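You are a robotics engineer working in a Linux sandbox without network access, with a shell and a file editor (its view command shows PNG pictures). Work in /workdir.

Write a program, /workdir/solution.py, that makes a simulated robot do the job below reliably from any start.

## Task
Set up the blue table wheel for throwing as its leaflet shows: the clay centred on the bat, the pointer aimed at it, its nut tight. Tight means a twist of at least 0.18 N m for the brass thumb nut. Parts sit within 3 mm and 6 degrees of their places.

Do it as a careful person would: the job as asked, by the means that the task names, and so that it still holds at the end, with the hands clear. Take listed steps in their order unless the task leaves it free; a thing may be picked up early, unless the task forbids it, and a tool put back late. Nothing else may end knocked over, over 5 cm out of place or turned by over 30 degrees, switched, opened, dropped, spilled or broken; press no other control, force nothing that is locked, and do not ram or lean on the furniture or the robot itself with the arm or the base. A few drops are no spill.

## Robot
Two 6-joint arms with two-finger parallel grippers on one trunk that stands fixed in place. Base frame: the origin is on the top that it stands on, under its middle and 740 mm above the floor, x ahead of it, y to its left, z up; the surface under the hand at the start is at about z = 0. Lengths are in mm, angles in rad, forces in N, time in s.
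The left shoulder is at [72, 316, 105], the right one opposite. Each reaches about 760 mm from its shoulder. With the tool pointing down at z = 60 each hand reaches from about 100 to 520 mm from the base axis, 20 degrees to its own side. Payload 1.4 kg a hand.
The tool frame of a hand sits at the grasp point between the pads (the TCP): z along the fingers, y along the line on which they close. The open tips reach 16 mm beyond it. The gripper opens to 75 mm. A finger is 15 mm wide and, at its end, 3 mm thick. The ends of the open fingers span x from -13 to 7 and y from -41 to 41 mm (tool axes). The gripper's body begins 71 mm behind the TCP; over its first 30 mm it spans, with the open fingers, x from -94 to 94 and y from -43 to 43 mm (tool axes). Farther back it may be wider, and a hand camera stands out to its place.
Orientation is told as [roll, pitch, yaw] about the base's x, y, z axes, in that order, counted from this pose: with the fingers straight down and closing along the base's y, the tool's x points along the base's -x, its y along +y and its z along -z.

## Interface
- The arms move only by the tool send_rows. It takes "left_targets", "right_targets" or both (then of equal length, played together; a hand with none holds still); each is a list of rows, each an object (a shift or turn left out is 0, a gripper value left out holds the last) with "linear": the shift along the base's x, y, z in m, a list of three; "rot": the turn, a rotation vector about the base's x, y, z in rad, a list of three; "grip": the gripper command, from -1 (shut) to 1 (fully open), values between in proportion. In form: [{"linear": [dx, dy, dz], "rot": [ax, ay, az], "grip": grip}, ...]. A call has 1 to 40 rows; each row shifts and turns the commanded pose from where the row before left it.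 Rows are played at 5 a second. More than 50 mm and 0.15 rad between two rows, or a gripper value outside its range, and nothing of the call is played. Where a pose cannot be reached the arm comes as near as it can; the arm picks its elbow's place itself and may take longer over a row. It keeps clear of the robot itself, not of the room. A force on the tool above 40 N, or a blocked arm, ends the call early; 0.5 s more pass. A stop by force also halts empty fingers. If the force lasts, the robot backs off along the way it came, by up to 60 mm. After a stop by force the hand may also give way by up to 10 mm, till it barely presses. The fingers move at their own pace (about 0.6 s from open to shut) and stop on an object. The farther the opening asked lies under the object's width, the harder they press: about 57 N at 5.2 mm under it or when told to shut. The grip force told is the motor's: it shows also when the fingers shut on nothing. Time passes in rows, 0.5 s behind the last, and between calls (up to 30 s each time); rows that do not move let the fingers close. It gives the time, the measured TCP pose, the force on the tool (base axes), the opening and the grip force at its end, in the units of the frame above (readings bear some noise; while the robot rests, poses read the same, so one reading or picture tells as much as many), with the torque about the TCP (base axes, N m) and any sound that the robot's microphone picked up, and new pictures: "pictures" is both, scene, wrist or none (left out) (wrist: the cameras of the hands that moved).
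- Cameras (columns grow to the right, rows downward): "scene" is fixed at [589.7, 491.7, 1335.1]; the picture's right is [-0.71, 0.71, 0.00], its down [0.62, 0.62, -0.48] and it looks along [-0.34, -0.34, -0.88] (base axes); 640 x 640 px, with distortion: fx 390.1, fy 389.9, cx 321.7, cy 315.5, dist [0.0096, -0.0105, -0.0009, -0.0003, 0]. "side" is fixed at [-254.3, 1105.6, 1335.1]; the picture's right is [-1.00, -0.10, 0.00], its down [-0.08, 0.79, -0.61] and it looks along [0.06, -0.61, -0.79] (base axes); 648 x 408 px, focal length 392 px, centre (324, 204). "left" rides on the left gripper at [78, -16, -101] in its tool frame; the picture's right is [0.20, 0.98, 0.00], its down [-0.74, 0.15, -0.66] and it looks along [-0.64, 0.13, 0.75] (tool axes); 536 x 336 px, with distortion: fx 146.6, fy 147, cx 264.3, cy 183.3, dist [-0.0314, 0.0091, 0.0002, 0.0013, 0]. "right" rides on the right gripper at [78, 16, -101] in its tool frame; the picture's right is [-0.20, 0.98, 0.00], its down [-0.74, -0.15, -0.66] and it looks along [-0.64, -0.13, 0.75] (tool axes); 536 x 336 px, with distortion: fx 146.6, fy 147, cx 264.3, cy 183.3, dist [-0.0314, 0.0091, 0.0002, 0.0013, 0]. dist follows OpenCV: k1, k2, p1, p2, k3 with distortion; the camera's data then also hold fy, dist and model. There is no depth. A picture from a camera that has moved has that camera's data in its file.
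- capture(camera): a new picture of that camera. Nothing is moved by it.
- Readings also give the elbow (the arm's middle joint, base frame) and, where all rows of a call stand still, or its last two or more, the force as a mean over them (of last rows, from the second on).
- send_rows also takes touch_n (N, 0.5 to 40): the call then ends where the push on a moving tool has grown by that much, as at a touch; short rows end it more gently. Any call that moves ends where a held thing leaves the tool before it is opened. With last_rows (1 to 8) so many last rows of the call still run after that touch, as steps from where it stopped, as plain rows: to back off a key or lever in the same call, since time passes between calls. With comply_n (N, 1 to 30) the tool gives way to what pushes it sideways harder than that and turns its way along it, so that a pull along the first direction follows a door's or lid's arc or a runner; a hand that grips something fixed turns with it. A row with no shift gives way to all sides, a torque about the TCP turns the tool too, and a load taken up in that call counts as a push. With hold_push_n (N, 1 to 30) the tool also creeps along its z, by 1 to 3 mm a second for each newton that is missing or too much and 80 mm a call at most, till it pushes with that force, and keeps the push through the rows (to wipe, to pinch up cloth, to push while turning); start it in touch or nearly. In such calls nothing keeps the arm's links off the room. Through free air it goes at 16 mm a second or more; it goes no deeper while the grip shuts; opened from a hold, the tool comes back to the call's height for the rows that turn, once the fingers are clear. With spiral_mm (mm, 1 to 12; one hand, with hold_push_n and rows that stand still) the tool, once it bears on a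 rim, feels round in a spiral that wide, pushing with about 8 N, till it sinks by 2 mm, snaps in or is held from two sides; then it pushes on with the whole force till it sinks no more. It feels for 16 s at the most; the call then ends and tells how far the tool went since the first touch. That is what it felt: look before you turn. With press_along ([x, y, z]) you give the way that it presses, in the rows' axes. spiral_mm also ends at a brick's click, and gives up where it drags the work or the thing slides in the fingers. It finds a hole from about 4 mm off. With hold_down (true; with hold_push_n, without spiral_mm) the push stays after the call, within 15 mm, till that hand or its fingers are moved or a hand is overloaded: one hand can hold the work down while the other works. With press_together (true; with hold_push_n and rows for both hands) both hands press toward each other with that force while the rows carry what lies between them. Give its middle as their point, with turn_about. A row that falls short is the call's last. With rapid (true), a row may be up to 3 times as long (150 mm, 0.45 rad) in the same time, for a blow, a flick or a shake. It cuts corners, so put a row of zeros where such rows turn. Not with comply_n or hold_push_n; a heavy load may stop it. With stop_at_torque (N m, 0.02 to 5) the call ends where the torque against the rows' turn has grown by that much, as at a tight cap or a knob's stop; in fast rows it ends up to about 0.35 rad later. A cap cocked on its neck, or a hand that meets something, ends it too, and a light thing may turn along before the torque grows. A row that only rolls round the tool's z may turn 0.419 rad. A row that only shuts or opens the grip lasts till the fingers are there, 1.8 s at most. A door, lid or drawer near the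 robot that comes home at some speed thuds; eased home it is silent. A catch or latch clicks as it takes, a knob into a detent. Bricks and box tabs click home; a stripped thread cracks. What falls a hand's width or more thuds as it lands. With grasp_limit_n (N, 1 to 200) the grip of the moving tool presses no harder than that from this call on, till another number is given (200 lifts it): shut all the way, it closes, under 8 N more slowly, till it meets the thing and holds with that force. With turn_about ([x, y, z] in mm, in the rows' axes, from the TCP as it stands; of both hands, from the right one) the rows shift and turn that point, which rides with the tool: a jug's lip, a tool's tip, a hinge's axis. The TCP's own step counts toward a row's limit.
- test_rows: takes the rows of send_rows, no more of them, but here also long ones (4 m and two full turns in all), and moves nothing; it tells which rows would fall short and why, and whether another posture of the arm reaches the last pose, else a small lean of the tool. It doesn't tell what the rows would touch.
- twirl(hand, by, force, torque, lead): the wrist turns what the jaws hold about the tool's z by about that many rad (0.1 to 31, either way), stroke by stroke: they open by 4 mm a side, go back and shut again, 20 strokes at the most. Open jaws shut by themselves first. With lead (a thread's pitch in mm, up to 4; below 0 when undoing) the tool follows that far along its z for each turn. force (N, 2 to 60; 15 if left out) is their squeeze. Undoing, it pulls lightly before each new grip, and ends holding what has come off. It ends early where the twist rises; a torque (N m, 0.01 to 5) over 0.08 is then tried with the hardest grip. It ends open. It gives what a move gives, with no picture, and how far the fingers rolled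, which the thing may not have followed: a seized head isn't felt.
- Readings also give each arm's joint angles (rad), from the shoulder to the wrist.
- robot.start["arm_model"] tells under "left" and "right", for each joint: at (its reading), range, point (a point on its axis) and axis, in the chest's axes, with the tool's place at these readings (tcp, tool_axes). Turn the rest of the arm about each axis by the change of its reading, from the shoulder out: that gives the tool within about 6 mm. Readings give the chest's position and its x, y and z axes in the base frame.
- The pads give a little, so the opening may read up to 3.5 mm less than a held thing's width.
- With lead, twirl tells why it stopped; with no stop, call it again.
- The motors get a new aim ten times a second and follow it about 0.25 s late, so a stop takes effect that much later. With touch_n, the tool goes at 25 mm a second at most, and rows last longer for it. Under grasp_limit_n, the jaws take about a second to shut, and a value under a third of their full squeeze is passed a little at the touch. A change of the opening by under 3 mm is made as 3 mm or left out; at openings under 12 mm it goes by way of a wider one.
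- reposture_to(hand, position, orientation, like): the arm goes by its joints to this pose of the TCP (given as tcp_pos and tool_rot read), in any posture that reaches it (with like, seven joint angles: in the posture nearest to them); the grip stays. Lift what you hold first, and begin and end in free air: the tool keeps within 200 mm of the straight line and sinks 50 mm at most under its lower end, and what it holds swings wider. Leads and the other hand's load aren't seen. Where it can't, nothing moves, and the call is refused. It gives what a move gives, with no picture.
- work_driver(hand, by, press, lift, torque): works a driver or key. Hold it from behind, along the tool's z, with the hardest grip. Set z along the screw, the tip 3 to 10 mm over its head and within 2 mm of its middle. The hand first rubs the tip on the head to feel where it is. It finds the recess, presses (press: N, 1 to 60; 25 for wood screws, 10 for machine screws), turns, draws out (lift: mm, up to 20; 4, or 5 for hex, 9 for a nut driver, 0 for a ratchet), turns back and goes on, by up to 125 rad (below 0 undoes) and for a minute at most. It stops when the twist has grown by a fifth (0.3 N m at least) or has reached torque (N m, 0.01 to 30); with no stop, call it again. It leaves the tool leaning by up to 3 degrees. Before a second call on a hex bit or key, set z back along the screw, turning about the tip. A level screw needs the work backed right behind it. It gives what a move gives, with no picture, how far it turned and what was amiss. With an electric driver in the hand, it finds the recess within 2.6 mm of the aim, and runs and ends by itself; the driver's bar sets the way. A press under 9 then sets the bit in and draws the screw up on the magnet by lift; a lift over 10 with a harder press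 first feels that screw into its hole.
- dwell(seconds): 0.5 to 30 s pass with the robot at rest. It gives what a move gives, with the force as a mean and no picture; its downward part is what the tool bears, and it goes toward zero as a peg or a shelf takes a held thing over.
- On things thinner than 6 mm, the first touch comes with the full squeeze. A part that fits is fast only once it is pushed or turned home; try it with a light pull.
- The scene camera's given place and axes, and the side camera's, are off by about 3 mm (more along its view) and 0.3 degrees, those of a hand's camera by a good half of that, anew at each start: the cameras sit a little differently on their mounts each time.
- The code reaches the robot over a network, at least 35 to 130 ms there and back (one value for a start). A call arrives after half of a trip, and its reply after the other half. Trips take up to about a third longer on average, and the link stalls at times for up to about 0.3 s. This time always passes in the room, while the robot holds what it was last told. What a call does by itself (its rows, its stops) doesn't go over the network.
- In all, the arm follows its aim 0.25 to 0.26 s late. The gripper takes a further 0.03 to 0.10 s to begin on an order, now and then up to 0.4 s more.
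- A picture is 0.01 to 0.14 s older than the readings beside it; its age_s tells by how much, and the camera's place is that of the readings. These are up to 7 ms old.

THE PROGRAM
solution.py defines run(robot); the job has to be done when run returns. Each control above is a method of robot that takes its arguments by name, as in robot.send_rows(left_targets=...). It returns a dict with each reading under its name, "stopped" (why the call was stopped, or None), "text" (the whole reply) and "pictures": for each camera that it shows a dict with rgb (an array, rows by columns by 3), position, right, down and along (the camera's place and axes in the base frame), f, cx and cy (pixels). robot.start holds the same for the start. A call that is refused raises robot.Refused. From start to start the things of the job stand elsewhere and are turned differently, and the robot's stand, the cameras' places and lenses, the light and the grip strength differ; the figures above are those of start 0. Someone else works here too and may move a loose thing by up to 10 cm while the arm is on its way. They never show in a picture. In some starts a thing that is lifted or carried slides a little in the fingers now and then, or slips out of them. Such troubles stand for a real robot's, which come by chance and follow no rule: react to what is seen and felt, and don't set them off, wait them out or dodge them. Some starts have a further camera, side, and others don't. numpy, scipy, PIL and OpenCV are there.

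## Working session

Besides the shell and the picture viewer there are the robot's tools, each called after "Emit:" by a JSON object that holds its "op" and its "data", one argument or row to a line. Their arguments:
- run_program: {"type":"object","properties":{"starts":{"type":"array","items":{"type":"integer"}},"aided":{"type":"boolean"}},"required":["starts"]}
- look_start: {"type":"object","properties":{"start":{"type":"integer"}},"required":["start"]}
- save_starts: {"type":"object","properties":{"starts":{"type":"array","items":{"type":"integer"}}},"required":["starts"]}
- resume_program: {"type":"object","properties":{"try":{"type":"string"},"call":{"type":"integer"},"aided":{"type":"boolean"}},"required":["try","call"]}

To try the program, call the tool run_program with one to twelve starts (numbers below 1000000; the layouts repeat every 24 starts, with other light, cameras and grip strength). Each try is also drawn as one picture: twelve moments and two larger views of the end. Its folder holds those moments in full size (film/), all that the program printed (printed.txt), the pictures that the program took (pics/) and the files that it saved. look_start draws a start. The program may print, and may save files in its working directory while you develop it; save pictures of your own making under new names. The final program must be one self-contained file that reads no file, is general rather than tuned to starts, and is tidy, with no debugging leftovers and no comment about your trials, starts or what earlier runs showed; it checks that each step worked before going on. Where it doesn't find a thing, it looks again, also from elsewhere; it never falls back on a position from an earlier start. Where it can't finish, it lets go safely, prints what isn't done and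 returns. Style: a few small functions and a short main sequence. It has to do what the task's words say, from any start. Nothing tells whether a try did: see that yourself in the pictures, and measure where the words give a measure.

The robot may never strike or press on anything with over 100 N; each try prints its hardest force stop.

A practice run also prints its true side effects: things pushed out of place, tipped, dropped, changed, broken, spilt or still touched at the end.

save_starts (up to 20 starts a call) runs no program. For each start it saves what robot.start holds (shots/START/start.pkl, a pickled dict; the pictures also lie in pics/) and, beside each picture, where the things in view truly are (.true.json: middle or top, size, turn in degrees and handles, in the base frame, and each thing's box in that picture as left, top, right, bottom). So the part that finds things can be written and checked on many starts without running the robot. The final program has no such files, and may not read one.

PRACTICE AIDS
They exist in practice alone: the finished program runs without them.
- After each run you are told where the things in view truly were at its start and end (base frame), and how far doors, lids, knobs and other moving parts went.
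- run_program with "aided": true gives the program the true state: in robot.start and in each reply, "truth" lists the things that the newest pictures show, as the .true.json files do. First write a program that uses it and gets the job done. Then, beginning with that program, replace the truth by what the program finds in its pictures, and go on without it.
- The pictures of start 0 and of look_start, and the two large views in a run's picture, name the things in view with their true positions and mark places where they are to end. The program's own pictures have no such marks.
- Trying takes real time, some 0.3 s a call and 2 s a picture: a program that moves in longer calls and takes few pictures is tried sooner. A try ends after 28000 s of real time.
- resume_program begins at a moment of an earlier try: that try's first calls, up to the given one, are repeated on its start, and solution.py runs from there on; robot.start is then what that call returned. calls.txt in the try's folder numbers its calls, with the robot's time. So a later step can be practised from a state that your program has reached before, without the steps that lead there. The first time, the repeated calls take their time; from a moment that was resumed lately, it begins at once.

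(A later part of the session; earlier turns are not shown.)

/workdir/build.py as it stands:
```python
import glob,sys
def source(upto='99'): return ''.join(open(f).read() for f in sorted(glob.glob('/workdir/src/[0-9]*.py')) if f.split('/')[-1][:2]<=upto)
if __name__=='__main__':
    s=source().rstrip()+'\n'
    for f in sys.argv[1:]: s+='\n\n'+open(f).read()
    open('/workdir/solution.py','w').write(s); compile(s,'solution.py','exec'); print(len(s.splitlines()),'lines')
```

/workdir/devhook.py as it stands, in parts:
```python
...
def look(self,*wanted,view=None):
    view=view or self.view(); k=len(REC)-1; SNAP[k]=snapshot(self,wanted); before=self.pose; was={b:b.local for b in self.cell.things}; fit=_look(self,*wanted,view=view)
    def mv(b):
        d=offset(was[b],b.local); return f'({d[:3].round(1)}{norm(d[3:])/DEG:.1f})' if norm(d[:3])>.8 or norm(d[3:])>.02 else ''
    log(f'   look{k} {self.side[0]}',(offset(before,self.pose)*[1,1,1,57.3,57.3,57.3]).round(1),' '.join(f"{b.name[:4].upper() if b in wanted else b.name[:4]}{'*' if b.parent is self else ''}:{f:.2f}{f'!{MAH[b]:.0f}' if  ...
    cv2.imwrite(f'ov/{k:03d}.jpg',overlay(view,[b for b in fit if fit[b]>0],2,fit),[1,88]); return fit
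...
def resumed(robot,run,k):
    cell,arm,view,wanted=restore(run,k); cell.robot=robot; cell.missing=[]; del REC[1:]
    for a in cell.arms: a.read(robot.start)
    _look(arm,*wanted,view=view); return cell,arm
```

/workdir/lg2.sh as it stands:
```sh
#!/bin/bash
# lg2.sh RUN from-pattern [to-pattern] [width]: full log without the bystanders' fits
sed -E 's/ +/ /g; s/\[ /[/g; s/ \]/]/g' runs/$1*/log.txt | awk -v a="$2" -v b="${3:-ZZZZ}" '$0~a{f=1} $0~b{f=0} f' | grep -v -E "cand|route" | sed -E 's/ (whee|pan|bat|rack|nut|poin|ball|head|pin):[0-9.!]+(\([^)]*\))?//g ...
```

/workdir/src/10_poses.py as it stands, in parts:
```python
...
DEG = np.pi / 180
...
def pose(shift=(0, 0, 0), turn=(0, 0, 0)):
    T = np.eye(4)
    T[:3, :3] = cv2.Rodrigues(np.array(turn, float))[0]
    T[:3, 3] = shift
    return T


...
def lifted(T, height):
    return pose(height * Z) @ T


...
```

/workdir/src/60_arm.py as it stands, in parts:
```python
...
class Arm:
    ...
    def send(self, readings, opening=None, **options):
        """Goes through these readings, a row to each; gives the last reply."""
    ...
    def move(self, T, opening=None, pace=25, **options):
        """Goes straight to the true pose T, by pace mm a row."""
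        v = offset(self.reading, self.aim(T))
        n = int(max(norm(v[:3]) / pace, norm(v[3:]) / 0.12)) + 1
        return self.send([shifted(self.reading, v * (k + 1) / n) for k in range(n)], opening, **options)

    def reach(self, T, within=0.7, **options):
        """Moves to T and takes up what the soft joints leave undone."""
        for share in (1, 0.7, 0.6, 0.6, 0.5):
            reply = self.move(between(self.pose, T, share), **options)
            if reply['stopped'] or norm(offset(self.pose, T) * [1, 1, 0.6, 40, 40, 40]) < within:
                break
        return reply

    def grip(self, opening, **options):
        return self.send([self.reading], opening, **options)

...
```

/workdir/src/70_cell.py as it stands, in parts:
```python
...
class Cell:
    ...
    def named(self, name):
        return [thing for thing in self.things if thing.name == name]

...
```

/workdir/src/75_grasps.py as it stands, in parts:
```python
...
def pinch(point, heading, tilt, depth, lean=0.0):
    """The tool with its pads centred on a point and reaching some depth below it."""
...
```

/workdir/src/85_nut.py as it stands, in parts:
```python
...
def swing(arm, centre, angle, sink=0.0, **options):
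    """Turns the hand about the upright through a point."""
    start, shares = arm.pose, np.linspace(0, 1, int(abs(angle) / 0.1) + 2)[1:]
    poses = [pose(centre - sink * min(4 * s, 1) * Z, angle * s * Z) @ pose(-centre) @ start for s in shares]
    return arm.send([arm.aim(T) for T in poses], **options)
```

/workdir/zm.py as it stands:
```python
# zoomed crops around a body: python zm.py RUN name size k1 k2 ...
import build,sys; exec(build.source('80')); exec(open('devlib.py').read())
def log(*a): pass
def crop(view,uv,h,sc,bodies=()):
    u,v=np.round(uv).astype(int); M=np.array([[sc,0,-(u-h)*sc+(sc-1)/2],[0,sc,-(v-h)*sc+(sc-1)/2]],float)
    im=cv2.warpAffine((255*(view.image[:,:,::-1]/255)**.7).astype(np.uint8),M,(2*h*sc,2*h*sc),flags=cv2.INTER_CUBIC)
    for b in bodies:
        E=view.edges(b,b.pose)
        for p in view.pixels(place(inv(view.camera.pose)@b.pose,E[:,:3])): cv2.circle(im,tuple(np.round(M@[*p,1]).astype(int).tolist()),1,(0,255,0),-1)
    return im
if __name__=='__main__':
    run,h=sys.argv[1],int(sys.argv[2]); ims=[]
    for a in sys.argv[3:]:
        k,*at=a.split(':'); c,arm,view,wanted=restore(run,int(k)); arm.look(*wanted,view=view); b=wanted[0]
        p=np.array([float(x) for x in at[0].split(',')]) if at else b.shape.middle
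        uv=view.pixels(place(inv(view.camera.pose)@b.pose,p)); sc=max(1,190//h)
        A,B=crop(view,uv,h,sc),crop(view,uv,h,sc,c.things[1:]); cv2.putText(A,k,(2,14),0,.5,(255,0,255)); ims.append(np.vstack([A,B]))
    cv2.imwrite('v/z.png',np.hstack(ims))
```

```bash
cd /workdir && cat > x7.py <<'E'
def go(robot):
    cell,arm=resumed(robot,'021_start2',183); one=lambda n: cell.named(n)[0]; nut,post=one('nut'),one('post')
    def tr():
        r=arm.grip(None,pictures='wrist'); return {t['name'][:7]:t for t in r['truth']}
    def sounds(r): return [x for x in r['text'].split('\n') if x and not x.startswith(('left','right','time','chest','truth'))]
    for rep,(first,zc,depth) in enumerate(((55,8.5,4.5),(5,8.5,4.5),(5,7,5),(5,9,7))):
        G=lambda: pinch(nut.pose[:3,3]+zc*Z,15*DEG,50*DEG,depth)
        arm.look(nut,post); arm.reach(G(),1.0); arm.grip(0,grasp_limit_n=200); start=arm.pose; c=nut.pose[:3,3]; cum=0; out=[]
        while cum<98:
            a=5 if cum else first; r1=swing(arm,c,-a*DEG); cum+=a; r=arm.send([arm.reading]*2); t=tr()
            out.append(f"{r['left_wrist_torque'][2]:.2f}/{arm.opening}/{t['brass t']['yaw']-t['gauge p']['yaw']:.0f}"+''.join(sounds(r1)+sounds(r)))
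        print(zc,depth,' '.join(out)); arm.grip(40); swing(arm,c,cum*DEG)
    arm.move(lifted(arm.pose,25))
E
python build.py devhook.py x7.py; python zm.py 020_start2 18 86 91 97 108
```

```text
1350 lines
```

Emit:
{"op": "resume_program", "data": {
  "try": "021_start2",
  "call": 291,
  "aided": true
}}

```text
start 2: the program ran to its end; ended at 791 s after 238 calls; force stops 0; side effects: none; picture: runs/023_start2/film.png
truly, at the start (base frame, mm): splash pan half middle [326.0, 354.0, 20.0], turned -1.0 degrees; splash pan half middle [376.0, 508.0, 20.0], turned 0.0 degrees; aluminium head middle [251.0, -102.0, 10.0], turned -82.0 degrees; small red bat middle [496.0, -98.0, 33.0], turned -89.0 degrees; stiff clay ball middle [274.0, -276.0, 22.0], turned -61.0 degrees; bat pin middle [363.0, -255.0, 29.0], turned -83.0 degrees; bat pin middle [408.0, -249.0, 29.0], turned -83.0 degrees; gauge post middle [458.0, -243.0, 72.0], turned -83.0 degrees; gauge pointer middle [493.0, 351.0, 8.0], turned -90.0 degrees; brass thumb nut middle [552.0, -217.0, 7.0], turned -70.0 degrees; pin rack middle [413.0, -249.0, 15.0], turned -83.0 degrees; blue bar die middle [416.0, -370.0, 5.0], turned -90.0 degrees; red strap die middle [338.0, -370.0, 5.0], turned -90.0 degrees; white piston middle [495.0, -370.0, 19.0], turned -90.0 degrees; banded barrel middle [360.0, -460.0, 37.0], turned -90.0 degrees; table wheel middle [380.0, 130.0, 56.0], turned -90.0 degrees
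truly, at the end (base frame, mm): splash pan half middle [326.0, 354.0, 20.0], turned -1.0 degrees; splash pan half middle [376.0, 508.0, 20.0], turned 0.0 degrees; aluminium head middle [251.0, -102.0, 10.0], turned -82.0 degrees; small red bat middle [496.0, -98.0, 33.0], turned -89.0 degrees; stiff clay ball middle [274.0, -276.0, 22.0], turned -61.0 degrees; bat pin middle [408.0, -249.0, 29.0], turned -83.0 degrees; gauge post middle [482.0, 28.0, 134.0], turned -50.0 degrees; gauge pointer middle [454.0, 62.0, 183.0], turned -51.0 degrees; brass thumb nut middle [482.0, 28.0, 198.0], turned -96.0 degrees; banded barrel middle [360.0, -460.0, 37.0], turned -90.0 degrees; table wheel middle [380.0, 130.0, 56.0], turned -90.0 degrees; bat rest middle [496.0, -98.0, 14.0], turned -89.0 degrees; red strap die middle [338.0, -370.0, 5.0], turned -90.0 degrees; die ring middle [265.0, -460.0, 7.0], turned -90.0 degrees; yellow coil die middle [260.0, -370.0, 5.0], turned -90.0 degrees; leaflet middle [691.0, 110.0, 133.0], turned -90.0 degrees
8.5 4.5 0.20/25.8/7 0.19/25.8/2 0.27/25.8/-2 0.21/25.8/-3 0.19/25.8/-3 0.09/25.5/-3 0.00/23.9/-2 0.09/23.9/-2 0.21/23.9/-4 0.16/23.9/-9
8.5 4.5 0.01/23.9/-9 0.26/23.9/-9 0.31/23.9/-14 0.37/23.9/-18 0.46/24.3/-22 0.40/24.3/-26 0.43/25.1/-27 0.37/25.5/-28 0.30/25.8/-29 0.27/25.8/-29 0.24/25.8/-29 0.11/25.5/-29 0.01/23.9/-29 0.06/23.9/-29 0.27/23.9/-29 0.38/24.3/-30 0.46/24.7/-31 0.35/25.1/-32 0.31/25.5/-33 0.24/25.8/-33
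7 5 0.24/25.8/-33 0.30/25.8/-33 0.21/25.8/-33 0.09/25.5/-33 0.01/23.9/-32 0.12/23.9/-33 0.39/23.9/-34 0.45/24.7/-35 0.43/25.1/-36 0.42/25.5/-37 0.33/25.8/-37 0.28/25.8/-37 0.23/25.8/-37 0.11/25.5/-37 0.02/23.9/-37 0.13/23.9/-37 0.31/24.3/-38 0.43/24.7/-39 0.38/25.1/-39 0.57/25.5/-40
9 7 0.33/25.1/-40 0.37/25.5/-41 0.27/25.8/-41 0.28/25.8/-41 0.18/25.5/-41 0.07/25.1/-41 0.02/23.9/-41 0.16/23.9/-41 0.46/23.9/-41 0.51/24.7/-42 0.42/25.1/-43 0.39/25.5/-43 0.37/25.8/-44 0.24/25.8/-44 0.17/25.5/-44 0.03/25.1/-44 0.01/24.3/-44 0.24/23.9/-44 0.41/24.3/-45 0.38/25.1/-45
```

View /workdir/v/z.png

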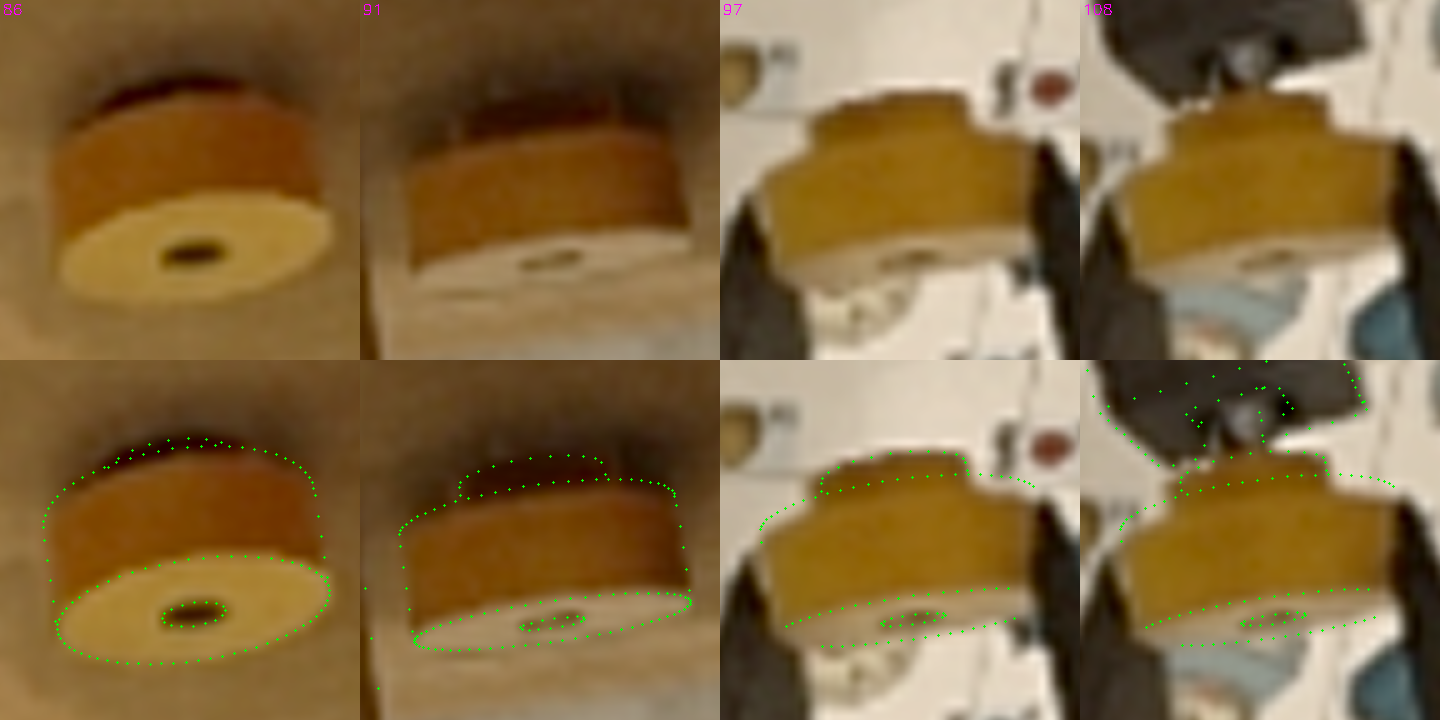

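```bash
cd /workdir && ./lg2.sh 020_start3 "PLAN post" | grep -E "look|left |SEAT|FREE" | cut -c1-110; python zm.py 020_start2 13 29:0,0,0 31:0,0,0 34:0,0,0 36:0,0,0 38:0,0,0
```

```text
 look15 r [-3.1 -0.7 -3.1 0.5 0.4 -0.4] POST:0.80([0.1 -0.2 0.]2.8)
 look17 r [-0. 0. 0.1 0.1 0. 0.] POST:0.79
 look19 r [-0.6 0.1 -0.7 0. 0.1 -0.] POST:0.76
 look24 r [-0.7 0.1 -1.2 -0.1 0.2 -0.] POST:0.80
 look28 r [-0.3 -0.5 -0.2 -0.1 0. -0.1] POST*:0.67
 look30 r [-0.1 0.3 -1.7 -0.4 -0.2 -0.3] POST*:0.80([-0.6 0.1 -0.8]0.5) WHEE:0.77
 look32 r [-0.4 0.6 0.1 -0. -0. 0.1] POST*:0.81 WHEE:0.76
 look36 r [-0.6 1. 0.1 0. 0. 0.1] POST*:0.83 WHEE:0.77
 look38 r [0.1 -0.2 -0.1 -0.1 -0. -0.] POST*:0.87 WHEE:0.77
 left [-1.5 -0.09 31.44]
 look40 r [-0.6 0.4 0.1 -0. 0. 0.1] POST*:0.82 WHEE:0.76
 left after spiral [0.49 0.41 1.86]
 SEAT [0.49 0.41 1.86 0.66 -0.14 0.54]
 look43 r [-0.3 0.6 -0.4 -0.1 0. 0.] POST:0.90([0.2 -0.4 -0.3]1.2) WHEE:0.77
 FREE [0.18 -0.4 -0.29 -0.07 0.41 -1.09]
PLAN pointer left 0.83 False [5.8 -0. 19.3 -169.1 0. 61.6]
```

View /workdir/v/z.png

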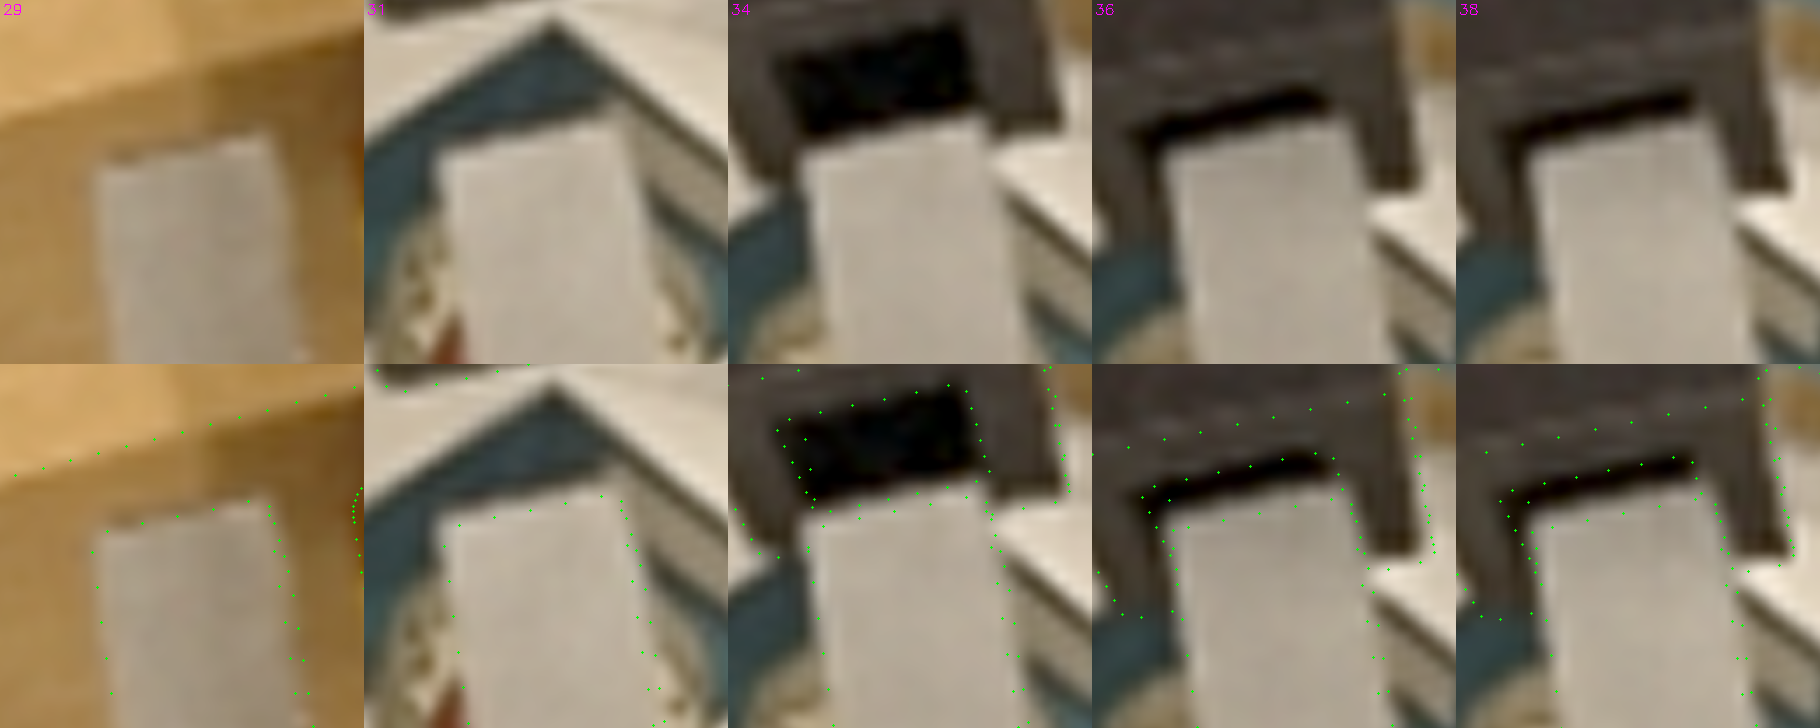

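```bash
cd /workdir && ls && wc -l src/*.py && cat build.py ed.py devhook.py devlib.py
```

```text
a0.py
ba.py
ba0.pkl
ba1.pkl
ba2.pkl
ba2.py
ba3.py
base0.py
build.py
c0.py
c1.py
c2.py
c3.py
cm.py
cm2.py
d1.py
d2.py
d3.py
d4.py
devhook.py
devlib.py
dv.py
ed.py
fb.py
ff.py
fz.py
h0.py
k0.py
kfit.py
kin.py
lf.py
lf2.py
lg.sh
lg2.sh
models0.py
mont.py
ortho.py
ovm.py
pics
q1.py
r1.py
runs
s1.py
shots
solution.py
src
src_v1
start0
survey.py
t1.py
t2.py
t3.py
t4.py
t5.py
t6.py
tbl.py
v
x1.py
x2.py
x3.py
x4.py
x5.py
x6.py
x7.py
zm.py
   94 src/10_poses.py
  161 src/20_shapes.py
   75 src/30_kinematics.py
   82 src/40_belief.py
  160 src/50_vision.py
  204 src/60_arm.py
  161 src/70_cell.py
  126 src/75_grasps.py
  203 src/80_handling.py
   26 src/85_nut.py
 1292 total
import glob,sys
def source(upto='99'): return ''.join(open(f).read() for f in sorted(glob.glob('/workdir/src/[0-9]*.py')) if f.split('/')[-1][:2]<=upto)
if __name__=='__main__':
    s=source().rstrip()+'\n'
    for f in sys.argv[1:]: s+='\n\n'+open(f).read()
    open('/workdir/solution.py','w').write(s); compile(s,'solution.py','exec'); print(len(s.splitlines()),'lines')
def sub(f,*pairs):
    import glob
    f=glob.glob(f"/workdir/src/{f}*")[0] if f[0].isdigit() else f
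    s=open(f).read()
    for a,b in pairs:
        assert s.count(a)==1,(f,a,s.count(a)); s=s.replace(a,b)
    open(f,"w").write(s)
def cut(f,a,b,new):
    import glob
    f=glob.glob(f"/workdir/src/{f}*")[0] if f[0].isdigit() else f
    s=open(f).read(); i=s.index(a); j=s.index(b,i+1) if b else len(s)
    open(f,"w").write(s[:i]+new+s[j:])
exec(open('/workdir/devlib.py').read())
LOGF=open('log.txt','w',buffering=1); REC=[]; os.makedirs('ov',exist_ok=True)
def log(*a): print(*a,file=LOGF)
START=int(os.getcwd().split('start')[-1].split('_')[0]) if 'start' in os.getcwd() else -1
_call=Arm.call
def call(self,control,**o):
    before=self.reading; r=_call(self,control,**o); k=len(REC)
    pics={s:{**p,'rgb':cv2.imencode('.png',p['rgb'])[1]} for s,p in (r.get('pictures') or {}).items() if s in('left','right')}
    REC.append((control,o,{**r,'pictures':pics})); h=self.side
    if 'pictures' not in o:
        rows=o.get(h+'_targets',[]); want=sum((np.array(x['linear'])*1000 for x in rows),np.zeros(3))
        extra=[x for x in r['text'].split('\n') if x and not x.startswith(('left_','right_','time:','chest')) and 'allow a turn' not in x]
        log(f"{k} t{r['time']} {h[0]} n{len(rows)}",{a:b for a,b in o.items() if 'targets' not in a} or '','at',self.pose[:3,3].round(1),'want',want.round(1),'lag',(self.reading[:3,3]-before[:3,3]-want).round(1),'F',self.force,'M',r[h+'_wrist_torque'],'w',self.opening,r[h+'_finger_force'],r['stopped'] or '',extra or '')
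    return r
Arm.call=call
_look=Arm.look; _match=View.match; SNAP={}; MAH={}
def match(self,body,thorough):
    m=_match(self,body,thorough); A=body.motion_against(self.camera); C=A@body.belief.cov@A.T
    g=m.pull+m.information@m.move; MAH[body]=np.sqrt(max(0,g@np.linalg.pinv(m.information+m.information@C@m.information,1e-12)@g)); return m
View.match=match
def look(self,*wanted,view=None):
    view=view or self.view(); k=len(REC)-1; SNAP[k]=snapshot(self,wanted); before=self.pose; was={b:b.local for b in self.cell.things}; fit=_look(self,*wanted,view=view)
    def mv(b):
        d=offset(was[b],b.local); return f'({d[:3].round(1)}{norm(d[3:])/DEG:.1f})' if norm(d[:3])>.8 or norm(d[3:])>.02 else ''
    log(f'   look{k} {self.side[0]}',(offset(before,self.pose)*[1,1,1,57.3,57.3,57.3]).round(1),' '.join(f"{b.name[:4].upper() if b in wanted else b.name[:4]}{'*' if b.parent is self else ''}:{f:.2f}{f'!{MAH[b]:.0f}' if MAH[b]>4.5 and f>SEEN else ''}{mv(b)}" for b,f in fit.items() if f>0 or b in wanted))
    cv2.imwrite(f'ov/{k:03d}.jpg',overlay(view,[b for b in fit if fit[b]>0],2,fit),[1,88]); return fit
Arm.look=look
def dump(): pickle.dump((REC,SNAP),open('rec.pkl','wb'))
_init=Cell.__init__
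def init(self,robot):
    _init(self,robot); REC.append(('start',{},{**robot.start,'pictures':{s:{**p,'rgb':cv2.imencode('.png',p['rgb'])[1]} for s,p in robot.start['pictures'].items() if s in('left','right')}}))
Cell.__init__=init
def wake(cell):
    for a in cell.arms:
        d=(a.pose[:3,3]-a.chain.links[0])*[1,1,0]; a.move(T=pose(-unit(d)*50*(norm(d)>300)+28*Z)@a.pose)
def run(robot):
    try: go(robot)
    except Failed as e: log('FAILED',e); print('FAILED',e)
    finally: dump()
def resumed(robot,run,k):
    cell,arm,view,wanted=restore(run,k); cell.robot=robot; cell.missing=[]; del REC[1:]
    for a in cell.arms: a.read(robot.start)
    _look(arm,*wanted,view=view); return cell,arm
import pickle,json,time,os
np.set_printoptions(precision=2,suppress=True,linewidth=200)
def truth_poses(things):
    out=[]
    for t in things:
        c=np.array(t['centre'],float); y=np.radians(t['yaw']); n=t['name']; z0=t['foot_top_z'][0]
        k={'splash pan half':('pan',0,(0,-61.5),0),'aluminium head':('head',90,(0,0),0),'small red bat':('bat',90,(0,0),0),'stiff clay ball':('ball',0,(0,0),0),'bat pin':('pin',0,(0,0),12),
           'gauge post':('post',0,(0,0),0),'gauge pointer':('pointer',180,(-44.5,0),0),'brass thumb nut':('nut',0,(0,0),0),'table wheel':('wheel',90,(0,0),0),'pin rack':('rack',90,(0,0),0)}.get(n)
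        if k: out.append((k[0],pose((c[0],c[1],z0+k[3]),(y+np.radians(k[1]))*Z)@pose((*k[2],0))))
    return out
def layout_truth(n):
    import glob
    n%=24; seen={}
    for f in sorted(glob.glob(f'/workdir/shots/{n}/pics/*.true.json')):
        for t in json.load(open(f))['things']: seen[t['name'],tuple(t['centre'])]=t
    out=truth_poses(seen.values()); names=[k for k,_ in out]
    if 'wheel' not in names: out.append(('wheel',pose((380,430 if n==15 else 230 if n in(0,1,4,9,10,11,12,14) else 130,0))))
    return sorted(out,key=lambda o:o[0]!='wheel')
def overlay(view,bodies,sc=2,fit=None,colour=(0,255,0)):
    im=cv2.resize((255*(view.image[:,:,::-1]/255)**.7).astype(np.uint8),None,fx=sc,fy=sc,interpolation=cv2.INTER_CUBIC)
    for b in bodies:
        E=view.edges(b,b.pose)
        if len(E):
            for u,v in (view.pixels(place(inv(view.camera.pose)@b.pose,E[:,:3]))+.5)*sc-.5: cv2.circle(im,(int(round(u)),int(round(v))),0 if sc<4 else 1,colour if not fit or fit.get(b,0)>SEEN else (0,0,255),-1)
    return im
def sd(b,other=None):
    A=b.motion_against(other); C=A@b.belief.cov@A.T; return np.sqrt(np.diag(C))*[1,1,1,57.3,57.3,57.3]
def show(T): return np.r_[T[:3,3],np.degrees(Rotation.from_matrix(T[:3,:3]).as_rotvec())].round(1)
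def snapshot(arm,wanted):
    c=arm.cell; nodes=c.arms+c.things
    return dict(mean=c.belief.mean.copy(),cov=c.belief.cov.astype(np.float64),side=arm.side,payload=[a.payload for a in c.arms],wanted=[c.things.index(w) for w in wanted],
        things=[(b.name,[k for k,v in ALLSH().items() if v is b.shape][0],b.T.copy(),b.index,nodes.index(b.parent) if b.parent else None) for b in c.things])
def decode(r): return {**r,'pictures':{s:{**p,'rgb':cv2.imdecode(p['rgb'],1)} for s,p in r['pictures'].items()}}
_RUNS={}
def restore(run,k):
    import glob
    if run not in _RUNS: _RUNS[run]=pickle.load(open(glob.glob(f'/workdir/runs/{run}*')[0]+'/rec.pkl','rb'))
    REC,SNAP=_RUNS[run]; S=SNAP[k]
    class R: start=decode(REC[0][2])
    c=Cell(R); r=decode(REC[k][2])
    for a,p in zip(c.arms,S['payload']): a.payload=p; a.read(r)
    c.things.clear()
    for n,sh,T,i,p in S['things']: b=Body(c.belief,T,(),None,ALLSH()[sh],n); b.index=i; c.things.append(b)
    for b,(n,sh,T,i,p) in zip(c.things,S['things']): b.parent=None if p is None else (c.arms+c.things)[p]
    c.belief.mean,c.belief.cov=S['mean'].copy(),S['cov'].copy(); arm=[a for a in c.arms if a.side==S['side']][0]
    return c,arm,arm.view(r['pictures'][arm.side]),[c.things[i] for i in S['wanted']]
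def ALLSH(): return {**SHAPES,'BENCH':BENCH,'TRUNK':TRUNK,'REST':REST}
```

```bash
cd /workdir && cat src/00* src/10* src/20* src/30* 2>/dev/null
```

```text
"""Sets up the blue table wheel in the order of its leaflet.

The edges of the parts' models are matched in the hand cameras' pictures. One
Kalman filter gathers from them where each part is and how far each arm truly
lies from its readings. Lengths are in mm, angles in rad, forces in N.
"""
import copy
import functools
import itertools
from typing import NamedTuple

import cv2
import numpy as np
from numpy.linalg import inv, norm
from scipy.spatial import ConvexHull
from scipy.spatial.distance import cdist
from scipy.spatial.transform import Rotation

DEG = np.pi / 180
X, Y, Z = np.eye(3)


class Failed(Exception):
    """A step did not work."""


class Lost(Failed):
    """A part is not where it was taken to be."""


# ---------------------------------------------------------------------- poses

def pose(shift=(0, 0, 0), turn=(0, 0, 0)):
    T = np.eye(4)
    T[:3, :3] = cv2.Rodrigues(np.array(turn, float))[0]
    T[:3, 3] = shift
    return T


def step(v):
    return pose(v[:3], v[3:])


def spin(angle, axis=Z):
    return pose(turn=angle * axis)


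def lifted(T, height):
    return pose(height * Z) @ T


def offset(A, B):
    """Shift and rotation vector, in the base's axes, that lead from A to B."""
    turn = Rotation.from_matrix(B[:3, :3] @ A[:3, :3].T).as_rotvec()
    return np.r_[B[:3, 3] - A[:3, 3], turn]


def shifted(T, v):
    """The pose that the offset v leads to."""
    return pose(T[:3, 3] + v[:3], v[3:]) @ pose(-T[:3, 3]) @ T


def between(A, B, share):
    return shifted(A, share * offset(A, B))


def place(T, points):
    return points @ T[:3, :3].T + T[:3, 3]


def adjoint(T):
    """Carries a small motion from T's own axes to those that T is given in."""
    A = np.zeros((6, 6))
    A[:3, :3] = A[3:, 3:] = T[:3, :3]
    A[:3, 3:] = np.cross(T[:3, 3], T[:3, :3].T).T
    return A


def unit(v):
    return v / (norm(v, axis=-1, keepdims=True) + 1e-9)


def turns(n):
    return np.arange(n) * 2 * np.pi / n


DOWN = spin(np.pi, Y)


def tool(point, heading, tilt, lean=0.0):
    """The tool with its fingers tilted from straight down toward a heading."""
    return pose(point, heading * Z) @ spin(lean, X) @ spin(-tilt, Y) @ DOWN


# --------------------------------------------------------------------- shapes

def lathe(profile, x=0, y=0, sides=24):
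    a = np.linspace(0, 2 * np.pi, sides, endpoint=False)
    return np.array([(x + r * np.cos(t), y + r * np.sin(t), z) for r, z in profile for t in a])


def rod(r, z0, z1, x=0, y=0, sides=24):
    return lathe([(r, z0), (r, z1)], x, y, sides)


def half_lathe(profile, sides):
    return np.array([(r * np.cos(t), r * np.sin(t), z) for r, z in profile
                     for t in np.linspace(1 / r, np.pi - 1 / r, sides + 1)])


def block(hx, hy, z0, z1, x=0, y=0):
    return np.array(list(itertools.product((x - hx, x + hx), (y - hy, y + hy), (z0, z1))), float)


def edge_points(a, b, normals):
    """Rows of a point on the edge, the stretch it stands for and both faces' normals."""
    n = int(norm(b - a) / 2.5) + 1
    return [np.r_[a + (b - a) * (k + 0.5) / n, (b - a) / n, normals] for k in range(n)]


class Solid:
    """The convex hull of some points, less convex holes."""

    def __init__(self, points, *holes):
        hull = ConvexHull(points)
        self.planes = hull.equations[np.unique(hull.equations.round(4) + 0.0, axis=0, return_index=True)[1]]
        self.middle = (points.min(0) + points.max(0)) / 2
        self.radius = norm(points - self.middle, axis=1).max()
        self.holes = [Solid(hole) for hole in holes]
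        normal, rows = hull.equations[:, :3], []
        for i, (corners, neighbours) in enumerate(zip(hull.simplices, hull.neighbors)):
            for k, j in enumerate(neighbours):
                if j > i and normal[i] @ normal[j] < 0.99999:
                    rows += edge_points(*points[np.delete(corners, k)], np.r_[normal[i], normal[j]])
        self.edges = np.array(rows)
        rims = []
        for hole in self.holes:
            E = hole.edges
            rims.append(E[((E[:, 6:9] * E[:, 9:]).sum(1) < 0.8) & (self.depth(E[:, :3]) < 0.1)]
                        * np.repeat([1, -1], 6))
            hole.planes = hole.planes[norm(hole.planes[:, None] - self.planes, axis=2).min(1) > 1e-3]
        E = np.vstack([self.edges] + rims)
        self.edges = E[self.gap(E[:, :3]) < 0.1]

    def depth(self, points):
        return (points @ self.planes[:, :3].T + self.planes[:, 3]).max(1)

    def gap(self, points):
        """At most the distance from each point to the solid; negative inside it."""
        return np.max([self.depth(points)] + [-hole.depth(points) for hole in self.holes], 0)

    def span(self, eye, rays, grow):
        slope = rays @ self.planes[:, :3].T
        slope[np.abs(slope) < 1e-9] = 1e-9
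        t = (grow - self.planes[:, 3] - self.planes[:, :3] @ eye) / slope
        return np.where(slope < 0, t, 0).max(1), np.where(slope > 0, t, 1).min(1)

    def hides(self, eye, points, grow):
        """Which of the points can't be seen from the eye."""
        hidden = crosses(eye, points, self.middle, self.radius + 3)
        if hidden.any():
            rays = points[hidden] - eye
            enter, leave = self.span(eye, rays, grow)
            inside = np.minimum(leave, 1) - np.maximum(enter, 0)
            for hole in self.holes:
                a, b = hole.span(eye, rays, 0.1)
                inside -= (np.minimum(b, leave) - np.maximum(a, enter)).clip(0)
            hidden[hidden] = inside * norm(rays, axis=1) > 0.2
        return hidden


def crosses(eye, points, middle, radius):
    """Which lines from the eye to the points pass through a ball."""
    rays = points - eye
    t = (rays @ (middle - eye) / (rays ** 2).sum(1)).clip(0, 1)
    return norm(eye + rays * t[:, None] - middle, axis=1) < radius


class Shape:
    def __init__(self, *solids, edges=None, grow=-0.05):
        self.solids, self.grow = solids, grow
        self.edges = np.vstack([s.edges for s in solids]) if edges is None else edges
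        points = np.vstack([s.edges[:, :3] for s in solids])
        self.middle = (points.min(0) + points.max(0)) / 2
        self.radius = norm(points - self.middle, axis=1).max()
        self.points = points[np.unique((points / 8).round(), axis=0, return_index=True)[1]]

    def hides(self, eye, points):
        hidden = crosses(eye, points, self.middle, self.radius + 3)
        if hidden.any():
            hidden[hidden] = np.any([solid.hides(eye, points[hidden], self.grow) for solid in self.solids], 0)
        return hidden


DECK = 66.3
SOCKET = pose((102.2, -102.2, 0), np.pi / 4 * Z)


def wheel_shape():
    corner = [8 * np.array([np.cos(a) * np.cos(e), np.sin(a) * np.cos(e), np.sin(e)])
              for a, e in itertools.product(np.linspace(0, np.pi / 2, 4), repeat=2)]
    body = np.array([(i * (117 + x), j * (117 + y), h) for i in (1, -1) for j in (1, -1)
                     for x, y, z in corner for h in (DECK - 8 + z, 8 - z)])
    pegs = [Solid(lathe([(4, DECK), (4, 80), (2.5, 82)], i * 55.2, j * 75.6))
            for i in (1, -1) for j in (1, -1)]
    return Shape(Solid(body), *pegs,
                 Solid(lathe([(20, DECK), (20, 81.3), (19, 82.3)], sides=32)), Solid(rod(14, 82.3, 94.3)),
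                 Solid(np.vstack([block(6, 10.5, 94.3, 110.5), block(5, 10.5, 94.3, 112)])),
                 Solid(place(SOCKET, block(11.8, 11.8, DECK, 96.3)), place(SOCKET, block(6.5, 6.5, DECK, 96.3))))


def pan_shape():
    return Shape(Solid(half_lathe([(114.6, 0), (122, 40)], 48),
                       lathe([(111.3, 3.6), (118.1, 40)], sides=96), rod(24.4, 0, 5)),
                 Solid(half_lathe([(28.3, 3.6), (28.3, 19.6)], 16), rod(24.4, 3.6, 19.6, sides=32)),
                 *[Solid(rod(8.7, 3.6, 18, i * 75.7, 55.4), rod(4.75, 3.6, 18, i * 75.7, 55.4)) for i in (1, -1)])


def disc(r, z0, z1, finger_hole, finger_x, pin_hole, *holes):
    return Solid(rod(r, z0, z1, sides=96), *holes,
                 *[rod(finger_hole, z0, z1, x=i * finger_x, sides=32) for i in (1, -1)],
                 *[rod(pin_hole, z0, z1, y=i * 58.1, sides=16) for i in (1, -1)])


def finger_shape(side):
    """One finger, its pad in the plane y = 0, with the two edges that stand out in pictures."""
    flip = np.array([1, side, 1])
    levels = [np.array([(x0, 0, z), (7.1, 0, z), (7.1, thick, z), (x0 + slant, thick, z)]) * flip
              for z, x0, thick, slant in ((16, -3.5, 2.6, 0), (-12, -28, 7.4, 8), (-50, -62, 25, 30), (-75, -88, 30, 0))]
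    lines = [[(7.0, 3.0, 13), (7.1, 7.4, -12), (7.3, 18.2, -38)],
             [(-7.1, -0.2, 12), (-29.3, 1.0, -12), (-54.3, 2.8, -40)]]
    edges = [row for line in np.array(lines) * flip for a, b in zip(line, line[1:])
             for row in edge_points(a, b, np.zeros(6))]
    return Shape(*[Solid(np.vstack(pair)) for pair in zip(levels, levels[1:])], edges=np.array(edges), grow=1.2)


SHAPES = {
    'wheel': wheel_shape(),
    'pan': pan_shape(),
    'head': Shape(disc(75, 11.4, 20, 14, 36, 3.5, block(6.5, 11, 11.4, 20)), Solid(rod(20, 0, 11.4))),
    'bat': Shape(disc(78, 0, 9, 13.2, 50.2, 6.85)),
    'rack': Shape(Solid(block(70, 22, 0, 30)), Solid(block(6, 6, 30, 114, x=45))),
    'bare rack': Shape(Solid(block(70, 22, 0, 30))),
    'pin': Shape(Solid(lathe([(6, 0), (6, 8.5), (4.5, 10)])), Solid(rod(3, -12, 0, sides=16))),
    'ball': Shape(Solid(lathe([(21.5, 0), (24.3, 4.1), (25.5, 8.2), (26, 13)] +
                              [(26 * np.cos(e), 20.4 + 23.8 * np.sin(e)) for e in np.linspace(0, 1.45, 10)], sides=32))),
    'post': Shape(Solid(block(6, 6, 0, 110.3)), Solid(block(4, 4, 110.3, 122.5)), Solid(rod(2.8, 122.5, 136, sides=16))),
    'pointer': Shape(Solid(block(11, 11, 0, 14.8), block(4.5, 4.5, 0, 14.8)), Solid(block(32.3, 6, 0.5, 9.4, x=43.3)),
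                     Solid(np.vstack([block(0, 6, 2, 8, x=75.6), block(0, 0.5, 5, 6, x=100)]))),
    'nut': Shape(Solid(rod(13.2, 4, 14.2, sides=32), rod(3.1, 4, 14.2, sides=16)), Solid(rod(7, 0, 4))),
}
FINGERS = {side: finger_shape(side) for side in (1, -1)}
PALM = Shape(Solid(block(50, 75, -200, -62, x=-43)), edges=np.zeros((0, 12)))


# ----------------------------------------------------------------- kinematics

LOWER = np.array([-2.583, -1.536, 0.035, -1.536, 0.035, -2.059])
UPPER = np.array([3.019, 2.059, 3.054, 1.536, 3.107, 2.059])
STRAIGHT = np.array([0, 0, np.pi / 2, 0, np.pi / 2, 0])
FLANGE = pose((166.3, 0, -44), np.pi / 2 * Y)
MASSES = [(1, (0, 0, 132), 1.4), (2, (120, 0, 55), 1.0), (3, (50, 0, 40), 0.45),
          (4, (10, 0, 0), 0.4), (6, (-35, 0, -90), 0.7)]


class Chain:
    """The joints of one arm; sign is 1 for the right arm and -1 for the left."""

    def __init__(self, sign):
        self.sign = sign
        self.links = np.array([(60, -300 * sign, 105), (20, 0, 0), (0, 0, 264), (245, 0, 60), (74, 0, 0), (0, 0, 0)])
        self.axes = np.array([sign * Z, Y, Y, Y, -sign * Z, sign * X])

    def frames(self, q):
        """The frames of the six joints and of the tool."""
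        F = list(itertools.accumulate(map(pose, self.links, self.axes * (q - STRAIGHT)[:, None]), np.matmul))
        return np.array(F + [F[-1] @ FLANGE])

    def screws(self, F):
        """The motion that each joint gives, one to a column."""
        axes = (F[:6, :3, :3] @ self.axes[:, :, None])[:, :, 0]
        return np.c_[np.cross(F[:6, :3, 3], axes), axes].T

    def loads(self, F, payload):
        """The torque of gravity on each joint, in N m."""
        screws, torque = self.screws(F), np.zeros(6)
        for link, point, mass in MASSES + [(6, *payload)]:
            x, y, _ = place(F[link], np.array(point))
            torque[:link + 1] -= 9.8e-3 * mass * (np.array([0, 0, 1, y, -x, 0]) @ screws)[:link + 1]
        return torque

    def joints(self, T):
        """The joint angles for a pose of the tool, and how far they are from their limits."""
        x, y, z = T[:3, 3] - 44 * T[:3, 0] - 166.3 * T[:3, 2] - self.links[0]
        heading = np.arctan2(y, x)
        M = spin(-heading) @ T
        yaw, pitch = np.arcsin(np.clip(M[1, 2], -1, 1)), np.arctan2(-M[2, 2], M[0, 2])
        M = spin(-yaw) @ spin(-pitch, Y) @ M
        out, up = np.hypot(x, y) - 20 - 74 * np.cos(pitch), z + 74 * np.sin(pitch)
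        forearm, reach = np.hypot(245, 60), np.hypot(out, up)
        bend = np.arccos(np.clip((reach ** 2 - 264 ** 2 - forearm ** 2) / (2 * 264 * forearm), -1, 1))
        shoulder = np.arctan2(out, up) - np.arctan2(forearm * np.sin(bend), 264 + forearm * np.cos(bend))
        elbow = bend + np.arctan2(60, 245)
        q = np.array([self.sign * heading, shoulder, elbow, pitch + np.pi / 2 - shoulder - elbow,
                      np.pi / 2 - self.sign * yaw, self.sign * np.arctan2(M[2, 1], M[1, 1])])
        return q, min((q - LOWER).min(), (UPPER - q).min(), (264 + forearm - reach) / 100)


@functools.lru_cache
def hand_balls(opening, sign):
    """Balls (x, y, z, r) in the tool frame that fill the fingers, the palm and the camera."""
    balls = []
    for side in (1, -1):
        for z, x0, x1, thick in ((14.5, -2, 5.5, 3), (8, -9, 5, 4), (0, -16, 4.5, 5.3), (-12, -25, 3.5, 7.4),
                                 (-25, -34, 1, 13), (-38, -44, -2, 18), (-52, -68, -7, 28)):
            count = 2 + int((x1 - x0) / max(thick, 6))
            balls += [(x, side * (opening + thick) / 2, z, thick / 2) for x in np.linspace(x0, x1, count)]
        balls += [(x, side * y, -74, 15) for x in (-10, -44, -78) for y in (12, max(36, opening / 2 + 14))]
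    balls += [(x, sign * x / 5, -109, 6) for x in (0, 20, 40, 60)] + [(85.5, sign * 17.6, -109, 16)]
    return np.array(balls + [(-44, 0, -105, 33), (-44, 0, -140, 33), (-44, 0, -175, 36)])


ARM_BALLS = {2: np.array([(x, 0, 60, 36) for x in range(0, 250, 50)]),
             3: np.array([(0, 0, 0, 42), (37, 0, 40, 38), (74, 0, 55, 40)])}


def place_balls(T, balls):
    return np.c_[place(T, balls[:, :3]), balls[:, 3]]
```

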